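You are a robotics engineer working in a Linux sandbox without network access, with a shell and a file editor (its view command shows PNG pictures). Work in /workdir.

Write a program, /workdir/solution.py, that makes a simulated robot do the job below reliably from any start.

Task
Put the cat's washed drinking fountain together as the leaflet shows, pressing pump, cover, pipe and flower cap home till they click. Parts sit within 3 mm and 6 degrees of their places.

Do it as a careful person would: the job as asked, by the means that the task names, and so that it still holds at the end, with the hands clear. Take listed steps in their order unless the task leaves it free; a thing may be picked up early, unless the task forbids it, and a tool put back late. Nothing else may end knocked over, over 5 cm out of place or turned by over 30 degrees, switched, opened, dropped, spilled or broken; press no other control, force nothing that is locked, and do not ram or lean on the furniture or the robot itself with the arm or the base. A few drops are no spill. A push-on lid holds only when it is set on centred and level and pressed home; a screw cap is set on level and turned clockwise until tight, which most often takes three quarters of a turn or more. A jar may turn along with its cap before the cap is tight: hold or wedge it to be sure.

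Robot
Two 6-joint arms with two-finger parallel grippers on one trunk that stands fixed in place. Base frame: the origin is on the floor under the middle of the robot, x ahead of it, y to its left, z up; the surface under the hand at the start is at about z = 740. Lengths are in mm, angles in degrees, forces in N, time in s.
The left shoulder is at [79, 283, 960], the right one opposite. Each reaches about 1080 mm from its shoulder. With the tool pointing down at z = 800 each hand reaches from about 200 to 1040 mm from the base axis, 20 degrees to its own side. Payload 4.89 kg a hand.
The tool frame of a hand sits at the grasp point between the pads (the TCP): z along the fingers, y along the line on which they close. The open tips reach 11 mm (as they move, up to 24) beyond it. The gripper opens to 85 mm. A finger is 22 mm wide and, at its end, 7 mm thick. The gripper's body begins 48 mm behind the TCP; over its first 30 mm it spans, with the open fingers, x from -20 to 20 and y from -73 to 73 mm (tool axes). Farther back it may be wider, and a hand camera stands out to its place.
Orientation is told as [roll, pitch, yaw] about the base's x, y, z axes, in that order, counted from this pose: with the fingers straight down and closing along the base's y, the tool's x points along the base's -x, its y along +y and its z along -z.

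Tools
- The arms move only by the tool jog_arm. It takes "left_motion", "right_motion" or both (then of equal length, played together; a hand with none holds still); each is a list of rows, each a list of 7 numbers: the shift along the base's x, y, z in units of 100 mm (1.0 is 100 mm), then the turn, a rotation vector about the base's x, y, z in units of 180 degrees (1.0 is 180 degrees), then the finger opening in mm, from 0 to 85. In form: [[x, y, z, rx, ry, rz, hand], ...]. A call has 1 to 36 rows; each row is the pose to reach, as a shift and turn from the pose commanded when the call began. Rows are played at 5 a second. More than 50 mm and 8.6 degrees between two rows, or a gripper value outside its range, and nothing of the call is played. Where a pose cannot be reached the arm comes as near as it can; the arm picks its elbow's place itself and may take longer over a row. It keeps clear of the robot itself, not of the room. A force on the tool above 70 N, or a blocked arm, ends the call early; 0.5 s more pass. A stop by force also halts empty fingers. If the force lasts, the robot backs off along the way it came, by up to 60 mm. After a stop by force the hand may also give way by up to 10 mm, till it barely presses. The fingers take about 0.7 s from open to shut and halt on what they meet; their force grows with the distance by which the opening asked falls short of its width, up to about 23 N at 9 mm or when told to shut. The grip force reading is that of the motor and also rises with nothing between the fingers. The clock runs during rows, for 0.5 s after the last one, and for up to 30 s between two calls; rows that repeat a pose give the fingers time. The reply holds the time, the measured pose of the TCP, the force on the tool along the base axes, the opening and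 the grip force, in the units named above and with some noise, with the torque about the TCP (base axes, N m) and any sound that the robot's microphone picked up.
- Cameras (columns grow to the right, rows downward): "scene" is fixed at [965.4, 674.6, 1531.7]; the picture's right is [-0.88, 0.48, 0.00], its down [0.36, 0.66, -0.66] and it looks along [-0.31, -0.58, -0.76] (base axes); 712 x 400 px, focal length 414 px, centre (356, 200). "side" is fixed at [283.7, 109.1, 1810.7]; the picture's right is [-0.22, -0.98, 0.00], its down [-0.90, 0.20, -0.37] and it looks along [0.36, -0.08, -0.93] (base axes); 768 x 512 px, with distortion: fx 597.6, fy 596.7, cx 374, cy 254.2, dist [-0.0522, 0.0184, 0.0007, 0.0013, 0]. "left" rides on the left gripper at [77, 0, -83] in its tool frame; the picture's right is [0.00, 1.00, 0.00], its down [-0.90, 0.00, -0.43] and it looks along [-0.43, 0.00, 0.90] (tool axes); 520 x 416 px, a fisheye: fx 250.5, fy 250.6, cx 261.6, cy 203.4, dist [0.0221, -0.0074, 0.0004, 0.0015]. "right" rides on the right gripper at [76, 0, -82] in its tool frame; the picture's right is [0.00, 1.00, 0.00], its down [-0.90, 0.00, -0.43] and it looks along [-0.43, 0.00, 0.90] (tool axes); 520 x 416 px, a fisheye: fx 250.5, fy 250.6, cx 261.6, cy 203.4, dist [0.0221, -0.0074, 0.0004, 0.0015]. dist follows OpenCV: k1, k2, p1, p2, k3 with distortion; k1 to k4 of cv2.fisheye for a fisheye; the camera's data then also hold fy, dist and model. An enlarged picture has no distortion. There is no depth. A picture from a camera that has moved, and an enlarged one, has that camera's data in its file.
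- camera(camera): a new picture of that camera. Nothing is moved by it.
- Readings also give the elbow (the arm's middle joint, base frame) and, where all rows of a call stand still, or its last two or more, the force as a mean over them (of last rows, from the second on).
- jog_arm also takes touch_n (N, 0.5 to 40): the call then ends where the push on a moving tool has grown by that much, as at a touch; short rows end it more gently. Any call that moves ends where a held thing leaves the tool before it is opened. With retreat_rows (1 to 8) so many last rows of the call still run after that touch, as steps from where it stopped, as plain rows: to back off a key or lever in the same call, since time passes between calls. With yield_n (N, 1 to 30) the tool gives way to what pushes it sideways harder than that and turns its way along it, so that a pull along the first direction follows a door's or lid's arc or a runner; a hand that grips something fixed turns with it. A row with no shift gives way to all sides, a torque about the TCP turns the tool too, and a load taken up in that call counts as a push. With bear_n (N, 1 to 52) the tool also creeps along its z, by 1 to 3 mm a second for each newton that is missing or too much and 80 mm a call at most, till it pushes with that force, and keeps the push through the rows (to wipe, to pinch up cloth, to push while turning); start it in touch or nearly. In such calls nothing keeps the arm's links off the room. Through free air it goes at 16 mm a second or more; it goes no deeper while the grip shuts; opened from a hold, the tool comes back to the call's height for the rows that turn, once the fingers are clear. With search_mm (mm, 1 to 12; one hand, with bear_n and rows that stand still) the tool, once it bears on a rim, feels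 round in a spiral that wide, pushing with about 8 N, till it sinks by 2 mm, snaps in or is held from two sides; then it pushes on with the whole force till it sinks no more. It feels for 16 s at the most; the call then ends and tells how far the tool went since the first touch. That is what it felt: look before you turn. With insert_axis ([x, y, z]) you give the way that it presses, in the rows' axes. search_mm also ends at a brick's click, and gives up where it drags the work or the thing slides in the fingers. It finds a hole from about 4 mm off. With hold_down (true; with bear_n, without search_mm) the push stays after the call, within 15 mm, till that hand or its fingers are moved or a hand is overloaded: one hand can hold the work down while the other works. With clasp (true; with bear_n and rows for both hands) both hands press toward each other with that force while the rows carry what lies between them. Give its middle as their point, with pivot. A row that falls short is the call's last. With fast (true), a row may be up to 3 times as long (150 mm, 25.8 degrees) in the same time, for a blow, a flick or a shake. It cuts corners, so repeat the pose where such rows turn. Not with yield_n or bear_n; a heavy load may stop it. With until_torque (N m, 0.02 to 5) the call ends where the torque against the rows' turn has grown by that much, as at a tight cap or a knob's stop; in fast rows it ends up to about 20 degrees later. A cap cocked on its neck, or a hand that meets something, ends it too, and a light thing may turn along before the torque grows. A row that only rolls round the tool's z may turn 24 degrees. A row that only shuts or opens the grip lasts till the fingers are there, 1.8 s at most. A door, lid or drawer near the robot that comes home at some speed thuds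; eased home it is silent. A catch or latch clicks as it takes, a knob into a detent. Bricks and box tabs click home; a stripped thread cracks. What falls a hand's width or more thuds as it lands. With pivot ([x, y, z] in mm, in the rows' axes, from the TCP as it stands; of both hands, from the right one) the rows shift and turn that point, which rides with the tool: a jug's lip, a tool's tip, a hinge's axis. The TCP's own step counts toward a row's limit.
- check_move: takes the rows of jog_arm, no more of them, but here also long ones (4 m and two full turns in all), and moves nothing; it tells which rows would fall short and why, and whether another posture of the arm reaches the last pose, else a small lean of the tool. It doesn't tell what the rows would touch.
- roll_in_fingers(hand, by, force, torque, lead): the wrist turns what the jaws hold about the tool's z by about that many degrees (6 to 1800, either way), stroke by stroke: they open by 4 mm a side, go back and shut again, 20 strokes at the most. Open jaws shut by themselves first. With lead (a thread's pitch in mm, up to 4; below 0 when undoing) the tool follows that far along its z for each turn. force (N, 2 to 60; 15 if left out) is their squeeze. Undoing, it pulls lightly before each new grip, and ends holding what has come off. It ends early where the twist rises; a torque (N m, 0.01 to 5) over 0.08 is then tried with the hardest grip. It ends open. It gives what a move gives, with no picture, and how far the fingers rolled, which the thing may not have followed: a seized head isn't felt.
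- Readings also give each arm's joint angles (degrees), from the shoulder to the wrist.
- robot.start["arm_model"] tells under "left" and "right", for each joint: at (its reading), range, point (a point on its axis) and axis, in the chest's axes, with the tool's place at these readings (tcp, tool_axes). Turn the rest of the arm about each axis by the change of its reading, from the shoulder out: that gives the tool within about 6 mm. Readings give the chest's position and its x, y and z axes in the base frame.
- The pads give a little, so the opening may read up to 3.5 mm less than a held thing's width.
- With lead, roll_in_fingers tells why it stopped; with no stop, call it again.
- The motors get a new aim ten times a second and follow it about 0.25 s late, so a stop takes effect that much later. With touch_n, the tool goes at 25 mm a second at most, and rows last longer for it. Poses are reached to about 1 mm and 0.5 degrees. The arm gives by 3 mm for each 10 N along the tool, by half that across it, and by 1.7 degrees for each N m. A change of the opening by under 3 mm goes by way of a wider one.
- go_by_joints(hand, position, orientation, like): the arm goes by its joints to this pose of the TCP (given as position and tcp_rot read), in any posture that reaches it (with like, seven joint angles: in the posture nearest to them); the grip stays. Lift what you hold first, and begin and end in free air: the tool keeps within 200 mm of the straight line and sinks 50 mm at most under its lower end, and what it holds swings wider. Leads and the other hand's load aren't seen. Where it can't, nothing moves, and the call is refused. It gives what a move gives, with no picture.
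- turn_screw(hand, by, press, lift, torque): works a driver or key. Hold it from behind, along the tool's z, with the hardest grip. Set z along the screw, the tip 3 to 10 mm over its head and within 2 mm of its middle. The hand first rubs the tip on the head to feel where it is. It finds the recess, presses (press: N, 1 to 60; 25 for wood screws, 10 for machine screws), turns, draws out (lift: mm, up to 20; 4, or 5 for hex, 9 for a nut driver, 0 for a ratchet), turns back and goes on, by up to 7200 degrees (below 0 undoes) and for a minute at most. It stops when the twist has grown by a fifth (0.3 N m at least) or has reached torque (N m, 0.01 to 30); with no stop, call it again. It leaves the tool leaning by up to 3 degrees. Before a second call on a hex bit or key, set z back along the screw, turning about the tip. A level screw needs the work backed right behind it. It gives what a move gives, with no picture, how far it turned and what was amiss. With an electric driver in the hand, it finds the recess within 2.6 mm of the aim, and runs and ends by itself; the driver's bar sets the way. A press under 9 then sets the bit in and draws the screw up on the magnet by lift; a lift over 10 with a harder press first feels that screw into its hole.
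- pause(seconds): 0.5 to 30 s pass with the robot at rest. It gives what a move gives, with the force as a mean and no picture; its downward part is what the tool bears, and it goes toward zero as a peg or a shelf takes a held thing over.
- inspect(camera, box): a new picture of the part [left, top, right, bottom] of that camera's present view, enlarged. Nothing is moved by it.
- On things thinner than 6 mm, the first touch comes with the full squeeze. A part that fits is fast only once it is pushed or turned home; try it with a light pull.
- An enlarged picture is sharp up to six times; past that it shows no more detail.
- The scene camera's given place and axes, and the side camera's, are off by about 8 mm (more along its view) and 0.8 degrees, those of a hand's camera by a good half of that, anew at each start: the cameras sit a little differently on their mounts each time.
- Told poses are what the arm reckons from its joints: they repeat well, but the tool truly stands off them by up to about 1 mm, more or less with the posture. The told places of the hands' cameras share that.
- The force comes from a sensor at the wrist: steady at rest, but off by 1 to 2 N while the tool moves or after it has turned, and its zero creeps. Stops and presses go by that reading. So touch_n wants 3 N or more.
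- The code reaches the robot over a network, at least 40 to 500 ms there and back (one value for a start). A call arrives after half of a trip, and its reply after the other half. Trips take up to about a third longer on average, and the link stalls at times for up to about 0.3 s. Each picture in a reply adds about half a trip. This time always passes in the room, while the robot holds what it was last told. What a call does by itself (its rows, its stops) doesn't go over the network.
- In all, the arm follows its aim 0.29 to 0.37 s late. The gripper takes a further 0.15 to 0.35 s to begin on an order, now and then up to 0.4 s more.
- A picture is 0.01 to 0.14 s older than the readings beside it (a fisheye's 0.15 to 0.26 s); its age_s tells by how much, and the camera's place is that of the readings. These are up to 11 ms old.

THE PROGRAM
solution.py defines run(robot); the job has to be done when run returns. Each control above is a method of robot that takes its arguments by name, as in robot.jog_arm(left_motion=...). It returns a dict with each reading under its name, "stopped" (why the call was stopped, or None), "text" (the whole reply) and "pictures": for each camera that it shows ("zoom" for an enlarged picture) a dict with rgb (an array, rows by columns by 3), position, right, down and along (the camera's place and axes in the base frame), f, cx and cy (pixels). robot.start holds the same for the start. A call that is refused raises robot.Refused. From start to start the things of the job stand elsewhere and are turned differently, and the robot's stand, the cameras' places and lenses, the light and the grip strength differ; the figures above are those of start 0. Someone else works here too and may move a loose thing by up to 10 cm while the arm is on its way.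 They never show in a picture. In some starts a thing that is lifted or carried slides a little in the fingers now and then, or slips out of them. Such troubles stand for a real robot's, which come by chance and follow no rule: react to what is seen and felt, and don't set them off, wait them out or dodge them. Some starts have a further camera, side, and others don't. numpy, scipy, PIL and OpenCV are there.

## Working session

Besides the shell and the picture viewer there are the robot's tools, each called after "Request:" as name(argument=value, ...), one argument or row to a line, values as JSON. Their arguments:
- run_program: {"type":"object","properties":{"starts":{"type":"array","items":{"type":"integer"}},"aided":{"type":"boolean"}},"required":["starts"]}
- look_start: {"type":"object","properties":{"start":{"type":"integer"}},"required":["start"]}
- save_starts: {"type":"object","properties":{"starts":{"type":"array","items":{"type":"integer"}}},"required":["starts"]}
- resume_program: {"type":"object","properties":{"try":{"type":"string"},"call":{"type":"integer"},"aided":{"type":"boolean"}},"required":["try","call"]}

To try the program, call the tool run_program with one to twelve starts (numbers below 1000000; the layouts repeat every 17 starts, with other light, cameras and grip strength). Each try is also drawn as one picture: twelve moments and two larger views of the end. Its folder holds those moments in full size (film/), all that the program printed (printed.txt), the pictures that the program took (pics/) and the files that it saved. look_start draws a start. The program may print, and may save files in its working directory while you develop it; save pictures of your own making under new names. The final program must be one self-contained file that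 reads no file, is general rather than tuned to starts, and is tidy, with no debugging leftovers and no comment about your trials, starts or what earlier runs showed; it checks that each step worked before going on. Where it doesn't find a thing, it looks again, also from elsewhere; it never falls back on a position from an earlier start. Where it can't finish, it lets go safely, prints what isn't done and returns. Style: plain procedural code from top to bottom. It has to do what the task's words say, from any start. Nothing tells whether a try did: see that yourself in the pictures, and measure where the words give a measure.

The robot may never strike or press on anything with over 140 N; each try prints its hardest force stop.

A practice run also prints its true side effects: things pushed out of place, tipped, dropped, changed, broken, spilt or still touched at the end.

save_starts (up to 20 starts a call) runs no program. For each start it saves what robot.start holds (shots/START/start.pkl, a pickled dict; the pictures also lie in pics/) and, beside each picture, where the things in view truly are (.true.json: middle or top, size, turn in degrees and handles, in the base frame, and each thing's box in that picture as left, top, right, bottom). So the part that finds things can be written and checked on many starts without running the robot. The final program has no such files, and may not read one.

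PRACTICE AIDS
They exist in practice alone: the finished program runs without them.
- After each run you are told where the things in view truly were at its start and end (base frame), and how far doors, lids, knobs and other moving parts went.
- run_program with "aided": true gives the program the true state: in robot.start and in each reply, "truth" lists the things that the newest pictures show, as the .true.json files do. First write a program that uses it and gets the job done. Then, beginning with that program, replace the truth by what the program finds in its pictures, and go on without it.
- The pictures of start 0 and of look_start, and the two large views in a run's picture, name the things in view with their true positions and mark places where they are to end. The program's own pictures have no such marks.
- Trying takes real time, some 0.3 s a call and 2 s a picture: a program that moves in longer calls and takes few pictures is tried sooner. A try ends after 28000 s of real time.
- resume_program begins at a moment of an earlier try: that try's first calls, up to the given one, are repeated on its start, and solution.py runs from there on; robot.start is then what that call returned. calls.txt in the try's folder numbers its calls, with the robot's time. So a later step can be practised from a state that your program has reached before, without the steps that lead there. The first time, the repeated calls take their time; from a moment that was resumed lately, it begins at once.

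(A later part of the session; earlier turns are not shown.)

```bash
cd /workdir; cat src/5_motion.py src/6_plan.py
```

```text
# ---------------------------------------------------------------- the arms

def new_arm(start, hand):
    """An arm's dimensions from its model, and the place of its camera."""
    model = start["arm_model"][hand]
    point, across = np.array(model["point"]), np.array(model["axis"][1])
    base = np.array(start["chest position"]) + point[0] @ np.array(start["chest axes"])
    return {"base": base,
            "offset": (point[5] - point[0]) @ across,
            "upper": np.linalg.norm(np.cross(point[3] - point[1], across)),
            "fore": np.linalg.norm(np.cross(point[4] - point[3], across)),
            "wrist": abs((point[6] - point[5]) @ model["axis"][5]),
            "hand": (model["tcp"] - point[5]) @ model["tool_axes"][2],
            "rest": frame([base[0] + 370, 1.15 * base[1], TABLE_Z + 390], tool_axes(0)),
            "lens": start["pictures"][hand],
            "mount": inverse(read_tool(start, hand)) @ told_camera(start["pictures"][hand]),
            "correction": np.eye(4), "ready": False, "aim": read_tool(start, hand), "opening": 85.0}


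def read_tool(reply, hand):
    axes = Rotation.from_euler("xyz", reply[hand + "_tcp_rot"], degrees=True).as_matrix()
    return frame(reply[hand + "_position"], axes @ DOWN_AXES)


def tool_of(job, hand):
    return read_tool(job["reply"], hand)


def posture(arm, tool):
    """The arm's heading, its wrist's roll, its stretch (1 is straight) and its wrist's three corners."""
    centre = tool[:3, 3] - arm["hand"] * tool[:3, 2]
    out = centre - arm["base"]
    azimuth = heading(out) - np.degrees(np.arcsin(np.clip(arm["offset"] / np.hypot(out[0], out[1]), -1, 1)))
    across = toward(azimuth + 90)
    link = unit(np.cross(tool[:3, 2], across))
    roll = np.degrees(np.arctan2(link @ tool[:3, 1], -link @ tool[:3, 0]))
    bend = centre - arm["wrist"] * link
    first = bend - arm["offset"] * across
    stretch = np.linalg.norm(first - arm["base"]) / (arm["upper"] + arm["fore"])
    return azimuth, roll, stretch, np.array([centre, bend, first])


def reaches(arm, tool):
    azimuth, roll, stretch, _ = posture(arm, tool)
    return abs(roll) < 160 and 0.24 < stretch < 0.985 and abs(tool[:3, 2] @ toward(azimuth + 90)) < 0.9


def path_between(arm, start, end, pace):
    """Poses on a straight line, gentle at both ends, turning the way that the wrist's range allows."""
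    yaws, leans = [], []
    for pose in (start, end):
        (yaw, lean), (azimuth, roll, _, _) = yaw_and_lean(pose), posture(arm, pose)
        yaws.append(azimuth - roll + wrap(yaw - azimuth + roll))
        leans.append(lean)
    degrees = abs(yaws[1] - yaws[0]) + np.linalg.norm(leans[1] - leans[0])
    rows = int(max(np.linalg.norm(end[:3, 3] - start[:3, 3]) / pace, degrees / 8.4)) + 1
    shares = np.r_[np.arange(rows) + 0.5, rows] / rows
    return [frame(start[:3, 3] + (end[:3, 3] - start[:3, 3]) * s,
                  tool_axes(yaws[0] + (yaws[1] - yaws[0]) * s, leans[0] + (leans[1] - leans[0]) * s)) for s in shares]


def apart(a, b):
    """How far apart two poses are; a degree counts as 2 mm."""
    return max(np.linalg.norm(a[:3, 3] - b[:3, 3]), 2 * np.linalg.norm(turn_vector(a[:3, :3] @ b[:3, :3].T)))


def jog(job, hand, poses, **limits):
    """Plays poses as the rows of one call, and keeps track of the pose that is commanded."""
    arm = job["arms"][hand]
    start, end = arm["aim"], poses[-1]
    rows = [[float(v) for v in (*(pose[:3, 3] - start[:3, 3]) / 100,
                                *turn_vector(pose[:3, :3] @ start[:3, :3].T) / 180, arm["opening"])] for pose in poses]
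    job["reply"] = job["robot"].jog_arm(**{hand + "_motion": rows}, **limits)
    here = tool_of(job, hand)
    trust = 1.0 if job["reply"]["stopped"] or apart(here, end) > 2 else 0.3 * (apart(start, end) > 25)
    arm["aim"] = frame(end[:3, 3] + trust * (here[:3, 3] - end[:3, 3]),
                       turn(trust * turn_vector(here[:3, :3] @ end[:3, :3].T)) @ end[:3, :3])
    return job["reply"]


def move(job, hand, *stops, pace=47):
    """Takes the hand through free air from stop to stop."""
    arm, ahead, shortfalls = job["arms"][hand], list(stops), 0
    while ahead:
        here = arm["aim"]
        legs = [path_between(arm, a, b, pace) for a, b in zip([here] + ahead, ahead)]
        poses = [pose for leg in legs for pose in leg] + [ahead[-1]]
        count = min(len(poses), 36)
        turns = [np.linalg.norm(turn_vector(pose[:3, :3] @ here[:3, :3].T)) for pose in poses[:count]]
        count = next((i for i, degrees in enumerate(turns) if degrees > 170), count)
        if jog(job, hand, poses[:count])["stopped"]:
            raise RuntimeError(f"the {hand} arm was stopped: {job['reply']['stopped']}")
        done = int((np.cumsum([len(leg) for leg in legs]) <= count).sum())
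        if apart(tool_of(job, hand), poses[count - 1]) > 5:
            done, shortfalls = min(done, len(ahead) - 1), shortfalls + 1
        if shortfalls > 1:
            raise RuntimeError(f"the {hand} arm fell short of its pose")
        ahead = ahead[done:]


def set_fingers(job, hand, opening, rows=3):
    job["arms"][hand]["opening"] = float(np.clip(opening, 0, 85))
    return jog(job, hand, [job["arms"][hand]["aim"]] * rows)[hand + "_gripper_width"]


def hand_view(job, hand, picture):
    arm, told = job["arms"][hand], told_camera(picture)
    return new_view(picture, told @ arm["correction"], told @ inverse(arm["mount"]),
                    job["reply"][hand + "_gripper_width"])


def look_wide(job, hand):
    return hand_view(job, hand, job["robot"].camera(camera=hand)["pictures"][hand])


def look_at(job, hand, point, radius):
    """An enlarged picture of a ball round a point, from where the hand is."""
    arm = job["arms"][hand]
    local = carry(inverse(tool_of(job, hand) @ arm["mount"] @ arm["correction"]), point)
    size = np.array(arm["lens"]["rgb"].shape[1::-1])
    centre = np.clip(lens_pixels(arm["lens"], local), 45, size - 45)
    half = max(arm["lens"]["f"] * np.arcsin(min(radius / np.linalg.norm(local), 0.75)), 38)
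    box = np.r_[np.maximum(centre - half, 0), np.minimum(centre + half, size)]
    reply = job["robot"].inspect(camera=hand, box=[int(v) for v in box])
    return dict(hand_view(job, hand, reply["pictures"]["zoom"]), aim=point)


def vantage(arm, point, distance, yaw=0.0, pitch=0.0, roll=0.0):
    """A tool pose whose camera looks at a point, leaning as far as the arm's reach demands."""
    azimuth = posture(arm, frame(point, DOWN_AXES))[0]
    aim = carry(arm["mount"], [0, -0.15 * distance, distance])
    for extra in sorted(range(-50, 30, 5), key=abs):
        axes = turn((pitch + extra) * toward(azimuth + 90)) @ tool_axes(azimuth + yaw, roll * toward(azimuth))
        pose = frame(point - axes @ aim, axes)
        if reaches(arm, pose) and posture(arm, pose)[2] < 0.97:
            return pose
    raise RuntimeError("a place to look from is out of reach")



def raised(tool):
    return shifted(tool, max(TRAVEL_Z - tool[2, 3], 0) * UP)


def park(job, hand):
    here, rest = tool_of(job, hand), job["arms"][hand]["rest"]
    if np.linalg.norm(here[:3, 3] - rest[:3, 3]) > 20:
        move(job, hand, raised(here), rest)


def travel(job, hand, *stops):
    """Parks the other hand, and goes up and over everything to the stops."""
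    park(job, HANDS[hand == "left"])
    here = tool_of(job, hand)
    ends = [raised(pose) for pose in (here, stops[0]) if pose[2, 3] < TRAVEL_Z - 5]
    move(job, hand, *ends, *stops)


def settle(job, hand, goal):
    """Comes down onto a pose in short hops, since the joints stick at smaller steps, till it is met."""
    aside = 4 * toward(posture(job["arms"][hand], goal)[0] + 90)
    aim = goal
    for _ in range(3):
        over = shifted(aim, 9 * UP + aside)
        path = path_between(job["arms"][hand], job["arms"][hand]["aim"], over, 20)
        jog(job, hand, path + [over, shifted(aim, 3 * UP), aim, aim])
        miss = (goal[:3, 3] - tool_of(job, hand)[:3, 3]) * [1, 1, 0]
        note('settle', miss, turn_vector(goal[:3, :3] @ tool_of(job, hand)[:3, :3].T))  #DBG
        if np.linalg.norm(miss) < 0.4:
            break
        aim = shifted(job["arms"][hand]["aim"], 0.9 * miss)


def feel_along(job, hand, way, distances, force):
    """Goes through those distances along a way; tells whether it met something."""
    start = job["arms"][hand]["aim"]
    return bool(jog(job, hand, [shifted(start, way * distance) for distance in distances], touch_n=force)["stopped"])

# ---------------------------------------------------------------- choosing a grip

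# Width where it is held; height of the fingertips over its foot.
GRIPS = {"motor": (39.9, 8), "impeller": (21.9, 17.5), "cover": (39.7, 3), "sleeve": (58.7, 10), "pipe": (18, 52),
         "tray": (27.9, 10), "pod": (45.8, 6.5), "lid": (29.9, 11), "collar": (26, 4), "ring": (26, 4),
         "cap": (25.9, 2.5)}
NO_POINTS = np.zeros((0, 3))
CAMERA_BOXES = np.array([[(0, -14, -135), (62, 14, -88)], [(56, -21, -122), (102, 21, -70)]])


def grip_pose(kind, yaw, pitch):
    """The tool in a part's frame, pitched about the line on which the fingers close."""
    width, height = GRIPS[kind]
    axes = turn([0, 0, yaw]) @ turn([0, pitch, 0]) @ DOWN_AXES
    aside = -np.clip(pitch / 3, -6, 6)
    rise = (11 - abs(aside)) * abs(np.sin(np.radians(pitch)))
    return frame((height + rise) * UP - axes @ [aside, 0, tip_reach(width)], axes)


def skin_of(parts, near):
    """Points all over those of the parts that are near a point."""
    points = np.vstack([carry(pose, SHAPES[kind]["skin"]) for kind, pose in parts] + [NO_POINTS])
    return points[np.linalg.norm(points - near, axis=1) < 190]


def gap_to(points, tool, boxes):
    """The least gap, up to 8 mm, between points and the hand on its way in along its own axis."""
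    local, gap = carry(inverse(tool), points).T, 8.0
    for low, high in boxes:
        x, y, z = local[:, local[2] < high[2] + gap]
        beyond = np.array([np.maximum(low[0] - x, x - high[0]), np.maximum(low[1] - y, y - high[1]), z - high[2]])
        gap = np.sqrt(np.square(beyond.clip(0)).sum(0).min(initial=gap ** 2))
    return gap


def crowding(job, hand, tool, openings, own, others):
    """A cost for how near the hand comes to the part it takes, other parts, the ground, leaflet and robot."""
    board = job["board"]
    boxes = np.concatenate([hand_boxes(opening) for opening in openings] + [CAMERA_BOXES])
    corners = carry(tool, np.concatenate([np.where(pick, boxes[:, 0], boxes[:, 1]) for pick in np.ndindex(2, 2, 2)]))
    wrist = posture(job["arms"][hand], tool)[3]
    outer = np.vstack([corners, wrist - 55 * UP + 30 * board[:3, 1], wrist + 60 * board[:3, 1]])
    behind = carry(inverse(board), outer)
    leaflet = 160 + 0.35 * behind[:, 2] - behind[:, 1]
    leaflet = np.maximum(leaflet + max(carry(inverse(board), tool[:3, 3])[1] - 115, 0), behind[:, 2] - 275).min()
    robot = np.maximum(outer[:, 0] - 175, outer[:, 2] - TABLE_Z - 100).min()
    ground = min((outer[:, 2] - ground_under(board, outer)).min(), gap_to(job["rim"], tool, boxes))
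    gap = gap_to(others, tool, boxes)
    if min(leaflet, robot) < 0 or ground < 1.2 or gap < 1 or gap_to(own, tool, hand_boxes(openings[0])) < 0.7:
        return np.inf
    return 3 * max(7 - gap, 0) + 2 * max(2.5 - ground, 0) + 0.2 * max(25 - leaflet, 0)


def strain(arm, *tools):
    """A cost for poses near the ends of an arm's reach."""
    if not all(reaches(arm, tool) for tool in tools):
        return np.inf
    _, rolls, stretches, _ = zip(*(posture(arm, tool) for tool in tools))
    return 200 * max(max(stretches) - 0.94, 0) + 100 * max(0.3 - min(stretches), 0) + 0.02 * max(np.abs(rolls))


def hover_over(grasp):
    back = -grasp[:3, 2]
    return shifted(grasp, back * max((TRAVEL_Z - grasp[2, 3]) / back[2], 60))


def best_setting(job, hand, kind, grip, seats, roll, others):
    """The cheapest way to set a gripped part on one of the seats: cost, tool pose and seat."""
    arm, width = job["arms"][hand], GRIPS[kind][0]
    tools = [seat @ grip for seat in seats]
    costs = [strain(arm, tool, raised(tool)) + 0.02 * abs(posture(arm, tool)[1] - roll) for tool in tools]
    options = [(np.inf, None, None)]
    for i in np.argsort(costs):
        if costs[i] == np.inf or len(options) > 4:
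            break
        cost = costs[i] + crowding(job, hand, tools[i], (width + 9, width), NO_POINTS, others)
        options += [(cost, tools[i], seats[i])] * bool(cost < np.inf)
    return min(options, key=lambda option: option[0])


def plan_grip(job, kind, pose, seats, loose, pitches=range(-32, 33, 8)):
    """The hand, grasp and opening with which a part is best taken and brought to one of the seats."""
    width = GRIPS[kind][0]
    own, near = skin_of([(kind, pose)], pose[:3, 3]), skin_of(loose + job["built"], pose[:3, 3])
    round_seat = skin_of(loose + job["built"], seats[0][:3, 3])
    downhill = heading(pose[2, :3]) if tilt_of(pose) > 5 else 0
    grips = [(pitch, grip_pose(kind, downhill + yaw, pitch)) for yaw in range(0, 360, 15) for pitch in pitches]
    options = []
    for hand, arm in job["arms"].items():
        for pitch, grip in grips:
            grasp = pose @ grip
            lean = angle_between(-grasp[:3, 2], UP)
            if arm["ready"] and lean < 62:
                cost = 0.5 * abs(pitch) + 0.25 * lean + strain(arm, grasp, raised(grasp), hover_over(grasp))
                options.append((cost + 3 * (hand != job["hand"]), hand, grip))
    takes, best = [], np.inf
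    for cost, hand, grip in sorted(options, key=lambda option: option[0]):
        if cost == np.inf or cost > best + 25:
            break
        for play in (14, 8):
            total = cost + 14 - play + crowding(job, hand, pose @ grip, (width + play, width), own, near)
            takes += [(total, hand, grip, width + play)] * bool(total < np.inf)
            best = min(best, total)
            if total < cost + 6:
                break
    plans = []
    for cost, hand, grip, opening in sorted(takes, key=lambda take: take[0]):
        roll = posture(job["arms"][hand], pose @ grip)[1]
        more, setting, seat = best_setting(job, hand, kind, grip, seats, roll, round_seat)
        if more < np.inf:
            plans.append({"cost": cost + more, "hand": hand, "grasp": pose @ grip, "opening": opening,
                          "setting": setting, "seat": seat})
        if len(plans) > 9:
            break
    return min(plans, key=lambda plan: plan["cost"], default=None)
```

```bash
cd /workdir; cat src/7_work.py src/hooks.py; cat tools/core.py; cat tools/t14.py
```

```text
# ---------------------------------------------------------------- taking bearings

# The part that it goes onto; heights of its foot over the board where the two meet and where it is home.
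SEATS = {"motor": ("bowl", 9.8, 6), "impeller": ("motor", 32, 16), "cover": ("motor", 41, 28),
         "sleeve": ("cover", 44, 10), "pipe": ("cover", 55, 44), "tray": ("pipe", 128, 50), "pod": ("tray", 60, 53),
         "lid": ("pipe", 128, 67), "collar": ("pipe", 128, 93), "ring": ("pipe", 128, 107), "cap": ("pipe", 128, 121)}
CLICKING = ("motor", "cover", "pipe", "cap")
IN_FINGERS = (4, 1, 4, 2, 8, 5)


def built(job, kind):
    return next(pose for name, pose in job["built"] if name == kind)


def calibrate(job, hand, bowl):
    """Learns how a hand's camera sits on its mount, from four sides of the bowl; gives the bowl's pose."""
    arm, views = job["arms"][hand], []
    for angles in ((-80, 0, 0), (0, 0, 20), (0, -10, -20), (80, 0, 0)):
        travel(job, hand, vantage(arm, middle_of("bowl", bowl), 280, *angles))
        view = look_at(job, hand, middle_of("bowl", bowl), 115)
        guesses = [shifted(bowl, rise * UP) for rise in (-8, -4, 0, 4, 8)]
        _, view["bowl"] = best_fit(view, "bowl", guesses, 35, (10, 10, 10, 1, 1, 1))
        bowl = frame(np.r_[view["bowl"][:2, 3], bowl[2, 3]])
        views.append(view)
    arm["correction"], bowl, quality = fit_mount(views, bowl)
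    note('calibrated', hand, arm['correction'][:3, 3], turn_vector(arm['correction'][:3, :3]), bowl[:3, 3], quality)  #DBG
    arm["ready"] = True
    return bowl


def nearest_hand(job, point):
    return min(HANDS, key=lambda hand: np.linalg.norm(job["arms"][hand]["base"] - point))


def look_over(job, hand, point):
    """Four sharp views of the table round a point."""
    travel(job, hand, vantage(job["arms"][hand], point, 400))
    return [look_at(job, hand, point + job["board"][:3, :2] @ (x, y), 145) for x in (-80, 80) for y in (-90, 90)]


def take_bearings(job):
    views = [hand_view(job, name, picture) if name in HANDS else new_view(picture, told_camera(picture))
             for name, picture in job["robot"].start["pictures"].items()]
    bowl = frame(bowl_places(views)[0])
    first = nearest_hand(job, bowl[:3, 3])
    views = []
    for hand in (first, HANDS[first == "left"]):
        bowl = calibrate(job, hand, bowl)
        if hand == first:
            travel(job, hand, vantage(job["arms"][hand], bowl[:3, 3] - [40, 0, 0], 430))
            job["board"] = fit_board([look_wide(job, hand)], bowl)[1]
        for x in (-320, 0, 320):
            point = carry(job["board"], [x, -20, 0])
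            if hand == nearest_hand(job, point):
                views += look_over(job, hand, point)
        job["hand"] = hand
    job["board"] = refine_board(views, job["board"])
    x, y, _ = BOARD_SIZE / 2
    job["rim"] = carry(job["board"], trace([(x, y, 0), (-x, y, 0), (-x, -y, 0), (x, -y, 0), (x, y, 0)], 4.0)[:, :3])
    job["built"] = [("bowl", frame(bowl[:3, 3], job["board"][:3, :3]))]
    job["loose"] = find_parts(job["board"], views, ORDER, job["built"])
    for view in views: snapshot(view, job['loose'], 'survey')  #DBG


# ---------------------------------------------------------------- taking a part

def follow(tool, old, new):
    """Moves a tool pose along with a part, leaving the part's spin aside."""
    return shifted(turned_about(tool, old[:3, 3], swing(old[:3, 2], new[:3, 2])), new[:3, 3] - old[:3, 3])


def look_at_loose(job, hand, kind, pose, others):
    """A close fit of a loose part near where it was seen, or None."""
    middle = middle_of(kind, pose)
    view = look_at(job, hand, middle, span_of(kind) + 18)
    guesses = [pose] + resting_poses(job["board"], kind, middle, tilt_of(pose) > 55)
    score, pose = best_fit(view, kind, guesses, 13, RESTING, others=others)
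    if tilt_of(pose) < np.degrees(3.5 / SHAPES[kind]["radius"]):
        level = turned_about(pose, middle_of(kind, pose), swing(pose[:3, 2], UP))
        score, pose = snap(view, kind, level, (3, 3, 1.5, 0.1, 0.1, 5), others)
    note('loose', kind, round(score, 2), pose[:3, 3], round(tilt_of(pose), 1))  #DBG
    snapshot(view, [(kind, pose)], f'loose {kind} {score:.2f}')  #DBG
    return pose if score > 0.36 else None


def look_in_hand(job, hand, kind, held):
    """The pose of the held part in the tool frame, or None where it isn't there."""
    view = look_at(job, hand, middle_of(kind, tool_of(job, hand) @ held), span_of(kind) + 9)
    view.update(camera=inverse(view["tool"]) @ view["camera"], tool=np.eye(4))
    pads = np.array([0, 0, tip_reach(GRIPS[kind][0]) - 4])
    guesses = [shifted(turned_about(held, pads, [0, pitch, 0]), [0, 0, slide])
               for pitch in (0, -5, 5, -11, 11, -18, 18) for slide in (0, -2.5, 2.5, 5)]
    score, seen = best_fit(view, kind, guesses, 7, IN_FINGERS)
    note('held', kind, round(score, 2), seen[:3, 3], 'moved', seen[:3, 3] - held[:3, 3], swing(held[:3, 2], seen[:3, 2]))  #DBG
    snapshot(view, [(kind, seen)], f'held {kind} {score:.2f}')  #DBG
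    return seen if score > 0.3 else None


def holds(job, hand, kind):
    return -5 < job["reply"][hand + "_gripper_width"] - GRIPS[kind][0] < 3


def take(job, kind, pose, seats, loose):
    """Takes a loose part and lifts it; gives the plan, with the part's pose in the hand."""
    plan = plan_grip(job, kind, pose, seats, loose)
    hand, grasp = plan["hand"], plan["grasp"]
    note('plan', kind, hand, round(plan['cost'], 1), 'lean', yaw_and_lean(grasp), 'set', yaw_and_lean(plan['setting']), plan['opening'])  #DBG
    job["hand"], job["arms"][hand]["opening"] = hand, 85.0
    for stage in ("far", "near"):
        if stage == "far":
            travel(job, hand, hover_over(grasp))
        else:
            job["arms"][hand]["opening"] = min(plan["opening"], 85)
            move(job, hand, shifted(grasp, -(SHAPES[kind]["height"] - GRIPS[kind][1] + 22) * grasp[:3, 2]))
        seen = look_at_loose(job, hand, kind, pose, loose + job["built"])
        grasp, pose = follow(grasp, pose, seen), seen
    way = grasp[:3, 2]
    distance = (grasp[:3, 3] - tool_of(job, hand)[:3, 3]) @ way - 8
    move(job, hand, shifted(grasp, -distance * way))
    if feel_along(job, hand, way, np.r_[np.arange(4, distance - 4, 4.5), distance + np.array([-3, -1, 0, 0])], 6):
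        raise RuntimeError("touch on the way to the grip")
    plan["held"] = inverse(tool_of(job, hand)) @ pose
    width = set_fingers(job, hand, 0, 5)
    note('gripped', kind, width, job['reply'][hand + '_gripper_force'], 'miss', tool_of(job, hand)[:3, 3] - grasp[:3, 3])  #DBG
    here = tool_of(job, hand)
    move(job, hand, shifted(here, 20 * UP), pace=8)
    move(job, hand, raised(here))
    plan["held"] = look_in_hand(job, hand, kind, plan["held"])
    return plan


# ---------------------------------------------------------------- putting a part in

def seats_for(job, kind):
    """The poses in which the next part of a kind is at home."""
    base = shifted(built(job, "bowl"), SEATS[kind][2] * UP)
    places = [base]
    if kind == "pod":
        places = [shifted(base, built(job, "tray")[:3, :3] @ toward(angle) * POCKET_RADIUS) for angle in (90, 210, 330)]
        places = [place for place in places if not overlaps([p for p in job["built"] if p[0] == "pod"], kind, place)]
    step = SHAPES[kind]["period"] if kind in ("tray", "collar", "ring") else 15
    return [place @ frame(axes=turn([0, 0, spin])) for place in places for spin in range(0, 360, step)]


def setting_for(tool, held, kind, seat):
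    """The tool pose nearest to the given one that has the held part on the seat."""
    axes = (tool @ held)[:3, :3]
    axes = turn(swing(axes[:, 2], seat[:3, 2])) @ axes
    if kind in ("tray", "lid", "collar", "ring"):
        axes = axes @ turn([0, 0, wrap(heading(axes.T @ seat[:3, 0]), SHAPES[kind]["period"])])
    return frame(seat[:3, 3], axes) @ inverse(held)


def sighting_pose(job, hand, kind, held, setting):
    """A pose near the way down from which the camera sees past the held part to its mate."""
    arm, mate = job["arms"][hand], SEATS[kind][0]
    top = max(carry(pose, SHAPES[name]["skin"])[:, 2].max() for name, pose in job["built"] + job["loose"])
    above = shifted(setting, (top + 14 - (setting @ held)[2, 3]) * UP)
    options = []
    for distance, angle in ((d, a) for d in np.array([0.5, 1, 1.3]) * (SHAPES[kind]["radius"] + 28)
                            for a in range(0, 360, 30)):
        tool = shifted(above, distance * toward(angle))
        if crowding(job, hand, tool, (GRIPS[kind][0],), NO_POINTS, NO_POINTS) + strain(arm, tool) < np.inf \
                and carry(inverse(job["board"]), tool[:3, 3])[1] + SHAPES[kind]["radius"] < 185:
            view = {"picture": arm["lens"], "camera": tool @ arm["mount"], "tool": tool, "opening": GRIPS[kind][0]}
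            shares = [shown_edges(view, name, built(job, name), [(kind, tool @ held)], 3)[3] for name in (mate, "bowl")]
            options.append((min(shares[0], 0.95) + 0.5 * shares[1] - distance / 500, tool))
    return max(options, key=lambda option: option[0])[1]


def sight_fountain(job, hand, mate, in_hand):
    """Corrects the poses of the built parts from a picture; gives the view."""
    large = "lid" if any(kind == "lid" for kind, _ in job["built"]) else "bowl"
    view = look_at(job, hand, middle_of(large, built(job, large)) + 20 * UP, 105)

    def others(kind):
        return [part for part in job["built"] + job["loose"] + in_hand if part[0] != kind]

    score, pose = best_fit(view, large, [built(job, large)], 8, (3, 3, 1.5, 0.15, 0.15, 1), others=others(large))
    shift = pose[:3, 3] - built(job, large)[:3, 3]
    note('sight', large, round(score, 2), shift, pose[:3, 3])  #DBG
    job["built"] = [(kind, shifted(place, shift)) for kind, place in job["built"]]
    if mate != large:
        score, pose = best_fit(view, mate, [built(job, mate)], 3, (1, 1, 0.15, 0.3, 0.3, 2), others=others(mate))
        note('mate', mate, round(score, 2), pose[:3, 3] - built(job, mate)[:3, 3], swing(UP, pose[:3, 2]))  #DBG
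        job["built"] = [(kind, pose if kind == mate else place) for kind, place in job["built"]]
    snapshot(view, [(k, built(job, k)) for k in {large, mate}], f'sight {mate} {score:.2f}')  #DBG
    return view


def aim_for(job, kind, seat):
    """The seat, centred on the mate's mouth as it was last seen."""
    mate = SEATS[kind][0]
    if kind == "pod":
        mouth = min((carry(built(job, mate), toward(angle) * POCKET_RADIUS) for angle in (90, 210, 330)),
                    key=lambda point: np.linalg.norm(point - seat[:3, 3]))
    else:
        mouth = carry(built(job, mate), SHAPES[mate]["height"] * UP * (mate != "bowl"))
    return frame(np.r_[mouth[:2], built(job, "bowl")[2, 3] + SEATS[kind][2]], seat[:3, :3])


def put_in(job, kind, plan):
    hand, held, seat = plan["hand"], plan["held"], plan["seat"]
    mate, entry, home = SEATS[kind]
    travel(job, hand, sighting_pose(job, hand, kind, held, setting_for(plan["setting"], held, kind, seat)))
    sight_fountain(job, hand, mate, [(kind, tool_of(job, hand) @ held)])
    seat = aim_for(job, kind, seat)
    depth = entry - home
    start = shifted(setting_for(tool_of(job, hand), held, kind, seat), (depth + 18) * UP)
    move(job, hand, shifted(start, max(tool_of(job, hand)[2, 3] - start[2, 3], 0) * UP), start)
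    held = look_in_hand(job, hand, kind, held)
    settle(job, hand, shifted(setting_for(tool_of(job, hand), held, kind, seat), (depth + 3) * UP))

    def height():
        return (tool_of(job, hand) @ held)[2, 3] - seat[2, 3]

    note('above', kind, (tool_of(job, hand) @ held)[:3, 3] - seat[:3, 3])  #DBG
    steps = np.r_[np.arange(1, 7), np.arange(9, depth - 1, 4.5), np.arange(max(depth, 7), depth + 6)]
    met = feel_along(job, hand, -UP, steps, 5)
    note('down', kind, met, round(height(), 2), (tool_of(job, hand) @ held)[:2, 3] - seat[:2, 3])  #DBG
    if kind in CLICKING and not job["reply"].get("heard"):
        for force in (10, 20):
            feel_along(job, hand, -UP, np.arange(0.7, 12, 0.7), force)
            note('press', kind, force, round(height(), 2))  #DBG
            if job["reply"].get("heard"):
                break
    set_fingers(job, hand, GRIPS[kind][0] + 9, 5)
    move(job, hand, raised(tool_of(job, hand)))
    set_fingers(job, hand, 85)
    view = look_at(job, hand, middle_of(kind, seat), span_of(kind) + 12)
    score, pose = best_fit(view, kind, [shifted(seat, z * UP) for z in (0, 3, 6)], 5, (1, 1, 3, 3, 3, 5), others=job["built"])
    note('placed', kind, round(score, 2), pose[:3, 3] - seat[:3, 3], round(tilt_of(pose), 1))  #DBG
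    snapshot(view, [(kind, pose)], f'placed {kind} {score:.2f}')  #DBG
    job["built"].append((kind, seat))
    checkpoint(job, kind)  #DBG


def run(robot):
    job = {"robot": robot, "reply": robot.start, "arms": {hand: new_arm(robot.start, hand) for hand in HANDS}}
    if not restore(job):  #DBG
        take_bearings(job)
        checkpoint(job, 'survey')  #DBG
    for kind in ORDER[len(job["built"]) - 1:]:
        pose = next(pose for name, pose in job["loose"] if name == kind)
        job["loose"] = [part for part in job["loose"] if part[1] is not pose]
        put_in(job, kind, take(job, kind, pose, seats_for(job, kind), job["loose"]))
    for hand in HANDS:
        park(job, hand)


# ---------------------------------------------------------------- practice hooks (not in the final program)
import pickle, time, traceback, os, base64
np.set_printoptions(precision=2, suppress=True, linewidth=200)
_LOG = open('log.txt', 'w'); _STATE = {'t': 0, 'calls': 0, 'shots': [], 'truth': None}
_RESUME = None


def note(*a):
    if a[0] == 'cand': return
    print(f"[{_STATE['calls']} {_STATE['t']:.0f}s]", *[np.round(x, 2) if isinstance(x, float) else x for x in a], file=_LOG, flush=True)


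def snapshot(view, items, text):
    im = view['picture']['rgb'][:, :, ::-1].copy()
    for kind, pose in items:
        for u in shown_edges(view, kind, pose, every=3)[1]:
            cv2.circle(im, (int((u[0] - .5) * 16), int((u[1] - .5) * 16)), 14, (0, 0, 255), -1, cv2.LINE_AA, 4)
    text = f"{_STATE['calls']} {text}"
    cv2.putText(im, text, (4, 26), 0, 0.9, (0, 0, 0), 5); cv2.putText(im, text, (4, 26), 0, 0.9, (0, 255, 255), 2)
    n = len(_STATE['shots']); _STATE['shots'].append(text)
    cv2.imwrite(f"s{n:03d}_{text.split()[1]}.jpg", im, [1, 88])
    p = dict(view['picture']); p['rgb'] = cv2.imencode('.png', p['rgb'])[1]
    pickle.dump(({**{k: view.get(k) for k in ('camera', 'tool', 'opening', 'aim')}, 'picture': p}, items, text), open(f"s{n:03d}.pkl", 'wb'))


def checkpoint(job, name):
    keep = {k: v for k, v in job.items() if k not in ('robot', 'reply')}
    keep['arms'] = {h: {k: v for k, v in a.items() if k in ('correction', 'ready', 'opening')} for h, a in job['arms'].items()}
    pickle.dump(keep, open(f"ck_{_STATE['calls']}_{name}.pkl", 'wb'))
    note('checkpoint', name)
    if _STATE['truth']:
        B = [t for t in _STATE['truth'] if 'bowl' in t['name']]
        for t in _STATE['truth']:
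            if name in t['name'] or (name == 'survey' and 'bowl' in t['name']): note('  truth', t['name'], t['centre'], t['foot_top_z'], 'tilt', t['tilt'], 'yaw', t['yaw'], 'bowl', B and B[0]['centre'])


def restore(job):
    if _RESUME is None: return False
    keep = pickle.loads(base64.b64decode(_RESUME))
    for h, a in keep.pop('arms').items(): job['arms'][h].update(a)
    job.update(keep)
    return True


class _Spy:
    def __init__(self, robot): self._r = robot; self.start = robot.start; self.Refused = robot.Refused
    def __getattr__(self, name):
        def call(**kw):
            _STATE['calls'] += 1
            r = getattr(self._r, name)(**kw)
            _STATE['t'] = r.get('time', _STATE['t'])
            if r.get('truth'): _STATE['truth'] = r['truth']
            extra = {k: v for k, v in kw.items() if not k.endswith('_motion')}
            odd = {k: v for k, v in r.items() if not k.startswith(('left', 'right', 'chest', 'stopped in')) and k not in ('time', 'text', 'pictures', 'truth', 'arm_model') and v}
            if odd.get('stopped'): odd['stopped'] = odd['stopped'][:70]
            if name == 'jog_arm' and (extra or odd):
                h = 'left' if 'left_motion' in kw else 'right'
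                note('   jog', extra, 'F', r[h + '_force'], 'w', r[h + '_gripper_width'], 'z', r[h + '_position'][2], odd)
            return r
        return call


_run = run
def run(robot):
    t0 = time.process_time()
    try:
        _run(_Spy(robot))
    except Exception:
        note(traceback.format_exc()); print(traceback.format_exc()[-120:])
    print('sim', _STATE['t'], 'cpu', round(time.process_time() - t0), 'calls', _STATE['calls'])
import glob,sys,pickle,json,time
sys.path.insert(0,'/workdir/tools'); from mont import mont
for _f in sorted(glob.glob('/workdir/src/[1-9]_*.py')): exec(compile(open(_f).read(),_f,'exec'))
np.set_printoptions(precision=2,suppress=True,linewidth=170)
def overlay(view,items,sc=1,im=None,text=''):
    im=view['picture']['rgb'][:,:,::-1].copy()
    if sc!=1: im=cv2.resize(im,None,fx=sc,fy=sc,interpolation=cv2.INTER_CUBIC)
    for kind,pose in items:
        for u in shown_edges(view,kind,pose,every=2)[1]: cv2.circle(im,(int((u[0]*sc-.5)*16),int((u[1]*sc-.5)*16)),12,(0,0,255),-1,cv2.LINE_AA,4)
    cv2.putText(im,text,(4,18),0,0.55,(0,0,0),3); cv2.putText(im,text,(4,18),0,0.55,(0,255,255),1)
    return im
NAMES={'pump motor':'motor','pump impeller':'impeller','pump cover':'cover','foam sleeve':'sleeve','riser pipe':'pipe','filter tray':'tray','carbon filter pod':'pod','fountain lid':'lid','leaf collar':'collar','petal ring':'ring','flower cap':'cap','fountain bowl':'bowl','fountain parts board':'board','cat fountain leaflet':'leaflet'}
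def truth_of(s):
    T={}
    for g in glob.glob(f'/workdir/shots/{s%17}/pics/*.true.json'):
        for t in json.load(open(g))['things']: T[(t['name'],tuple(t['centre']))]=dict(t,kind=NAMES.get(t['name'],t['name']))
    return list(T.values())
VERB=[False]
def note(*a):
    if VERB[0] or a[0] not in ('cand',): print(*a)
def snapshot(*a): pass
def load_shot(f):
    v,items,text=pickle.load(open(f,'rb')); p=dict(v['picture']); p['rgb']=cv2.imdecode(p['rgb'],1)
    return dict(new_view(p,v['camera'],v['tool'],v['opening']),aim=v['aim']),items,text
from core import *
# offline planner test on all layouts, from the truth
def truth_job(s):
    st=pickle.load(open(f'/workdir/shots/{s}/start.pkl','rb')); T=truth_of(s)
    b=[t for t in T if t['kind']=='board'][0]; board=frame(np.r_[b['centre'][:2],752],turn([0,0,b['yaw']]))
    job={'arms':{h:dict(new_arm(st,h),ready=True) for h in HANDS},'board':board,'hand':'right'}
    x,y,_=BOARD_SIZE/2
    job['rim']=carry(board, trace([(x, y, 0), (-x, y, 0), (-x, -y, 0), (x, -y, 0), (x, y, 0)], 4.0)[:, :3])
    bowl=[t for t in T if t['kind']=='bowl'][0]; job['built']=[('bowl',frame(np.r_[bowl['centre'][:2],752],board[:3,:3]))]
    job['loose']=[]
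    for t in T:
        k=t['kind']
        if k in('board','bowl','leaflet'): continue
        c=np.array(t['centre']); bb=beyond_board(board,c); ax=int(bb.argmax()); out=board[:3,ax]*np.sign(carry(inverse(board),c)[ax])
        R=turn(t['tilt']*np.cross(UP,out))@turn([0,0,t['yaw']])
        p=c-R[:,2]*SHAPES[k]['height']/2
        if t['tilt']: p[2]=740-(SHAPES[k]['edges'][:,:3]@R[2]).min()+(0 if k!='collar' else 0)
        else: p[2]=t['foot_top_z'][0]
        if k=='collar' and t['tilt']: p[2]=c[2]-6
        job['loose'].append((k,frame(p,R)))
    return job
if __name__=='__main__':
  for s in map(int,sys.argv[1].split(',')):
    job=truth_job(s); t0=time.time(); out=[]
    for kind in ORDER:
        pose=next(p for n,p in job['loose'] if n==kind); job['loose']=[q for q in job['loose'] if q[1] is not pose]
        seats=seats_for(job,kind); plan=plan_grip(job,kind,pose,seats,job['loose'])
        if plan is None: out.append(f'{kind}:NONE'); job['built'].append((kind,seats[0])); continue
        job['hand']=plan['hand']; held=inverse(plan['grasp'])@pose
        sp=sighting_pose(job,plan['hand'],kind,held,plan['setting'])
        out.append(f"{kind}:{plan['hand'][0]}{plan['cost']:.0f} l{angle_between(-plan['grasp'][:3,2],UP):.0f} p{angle_between(-plan['setting'][:3,2],UP):.0f}")
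        job['built'].append((kind,plan['seat']))
    print(s,f'{time.time()-t0:.0f}s',' | '.join(out),flush=True)
```

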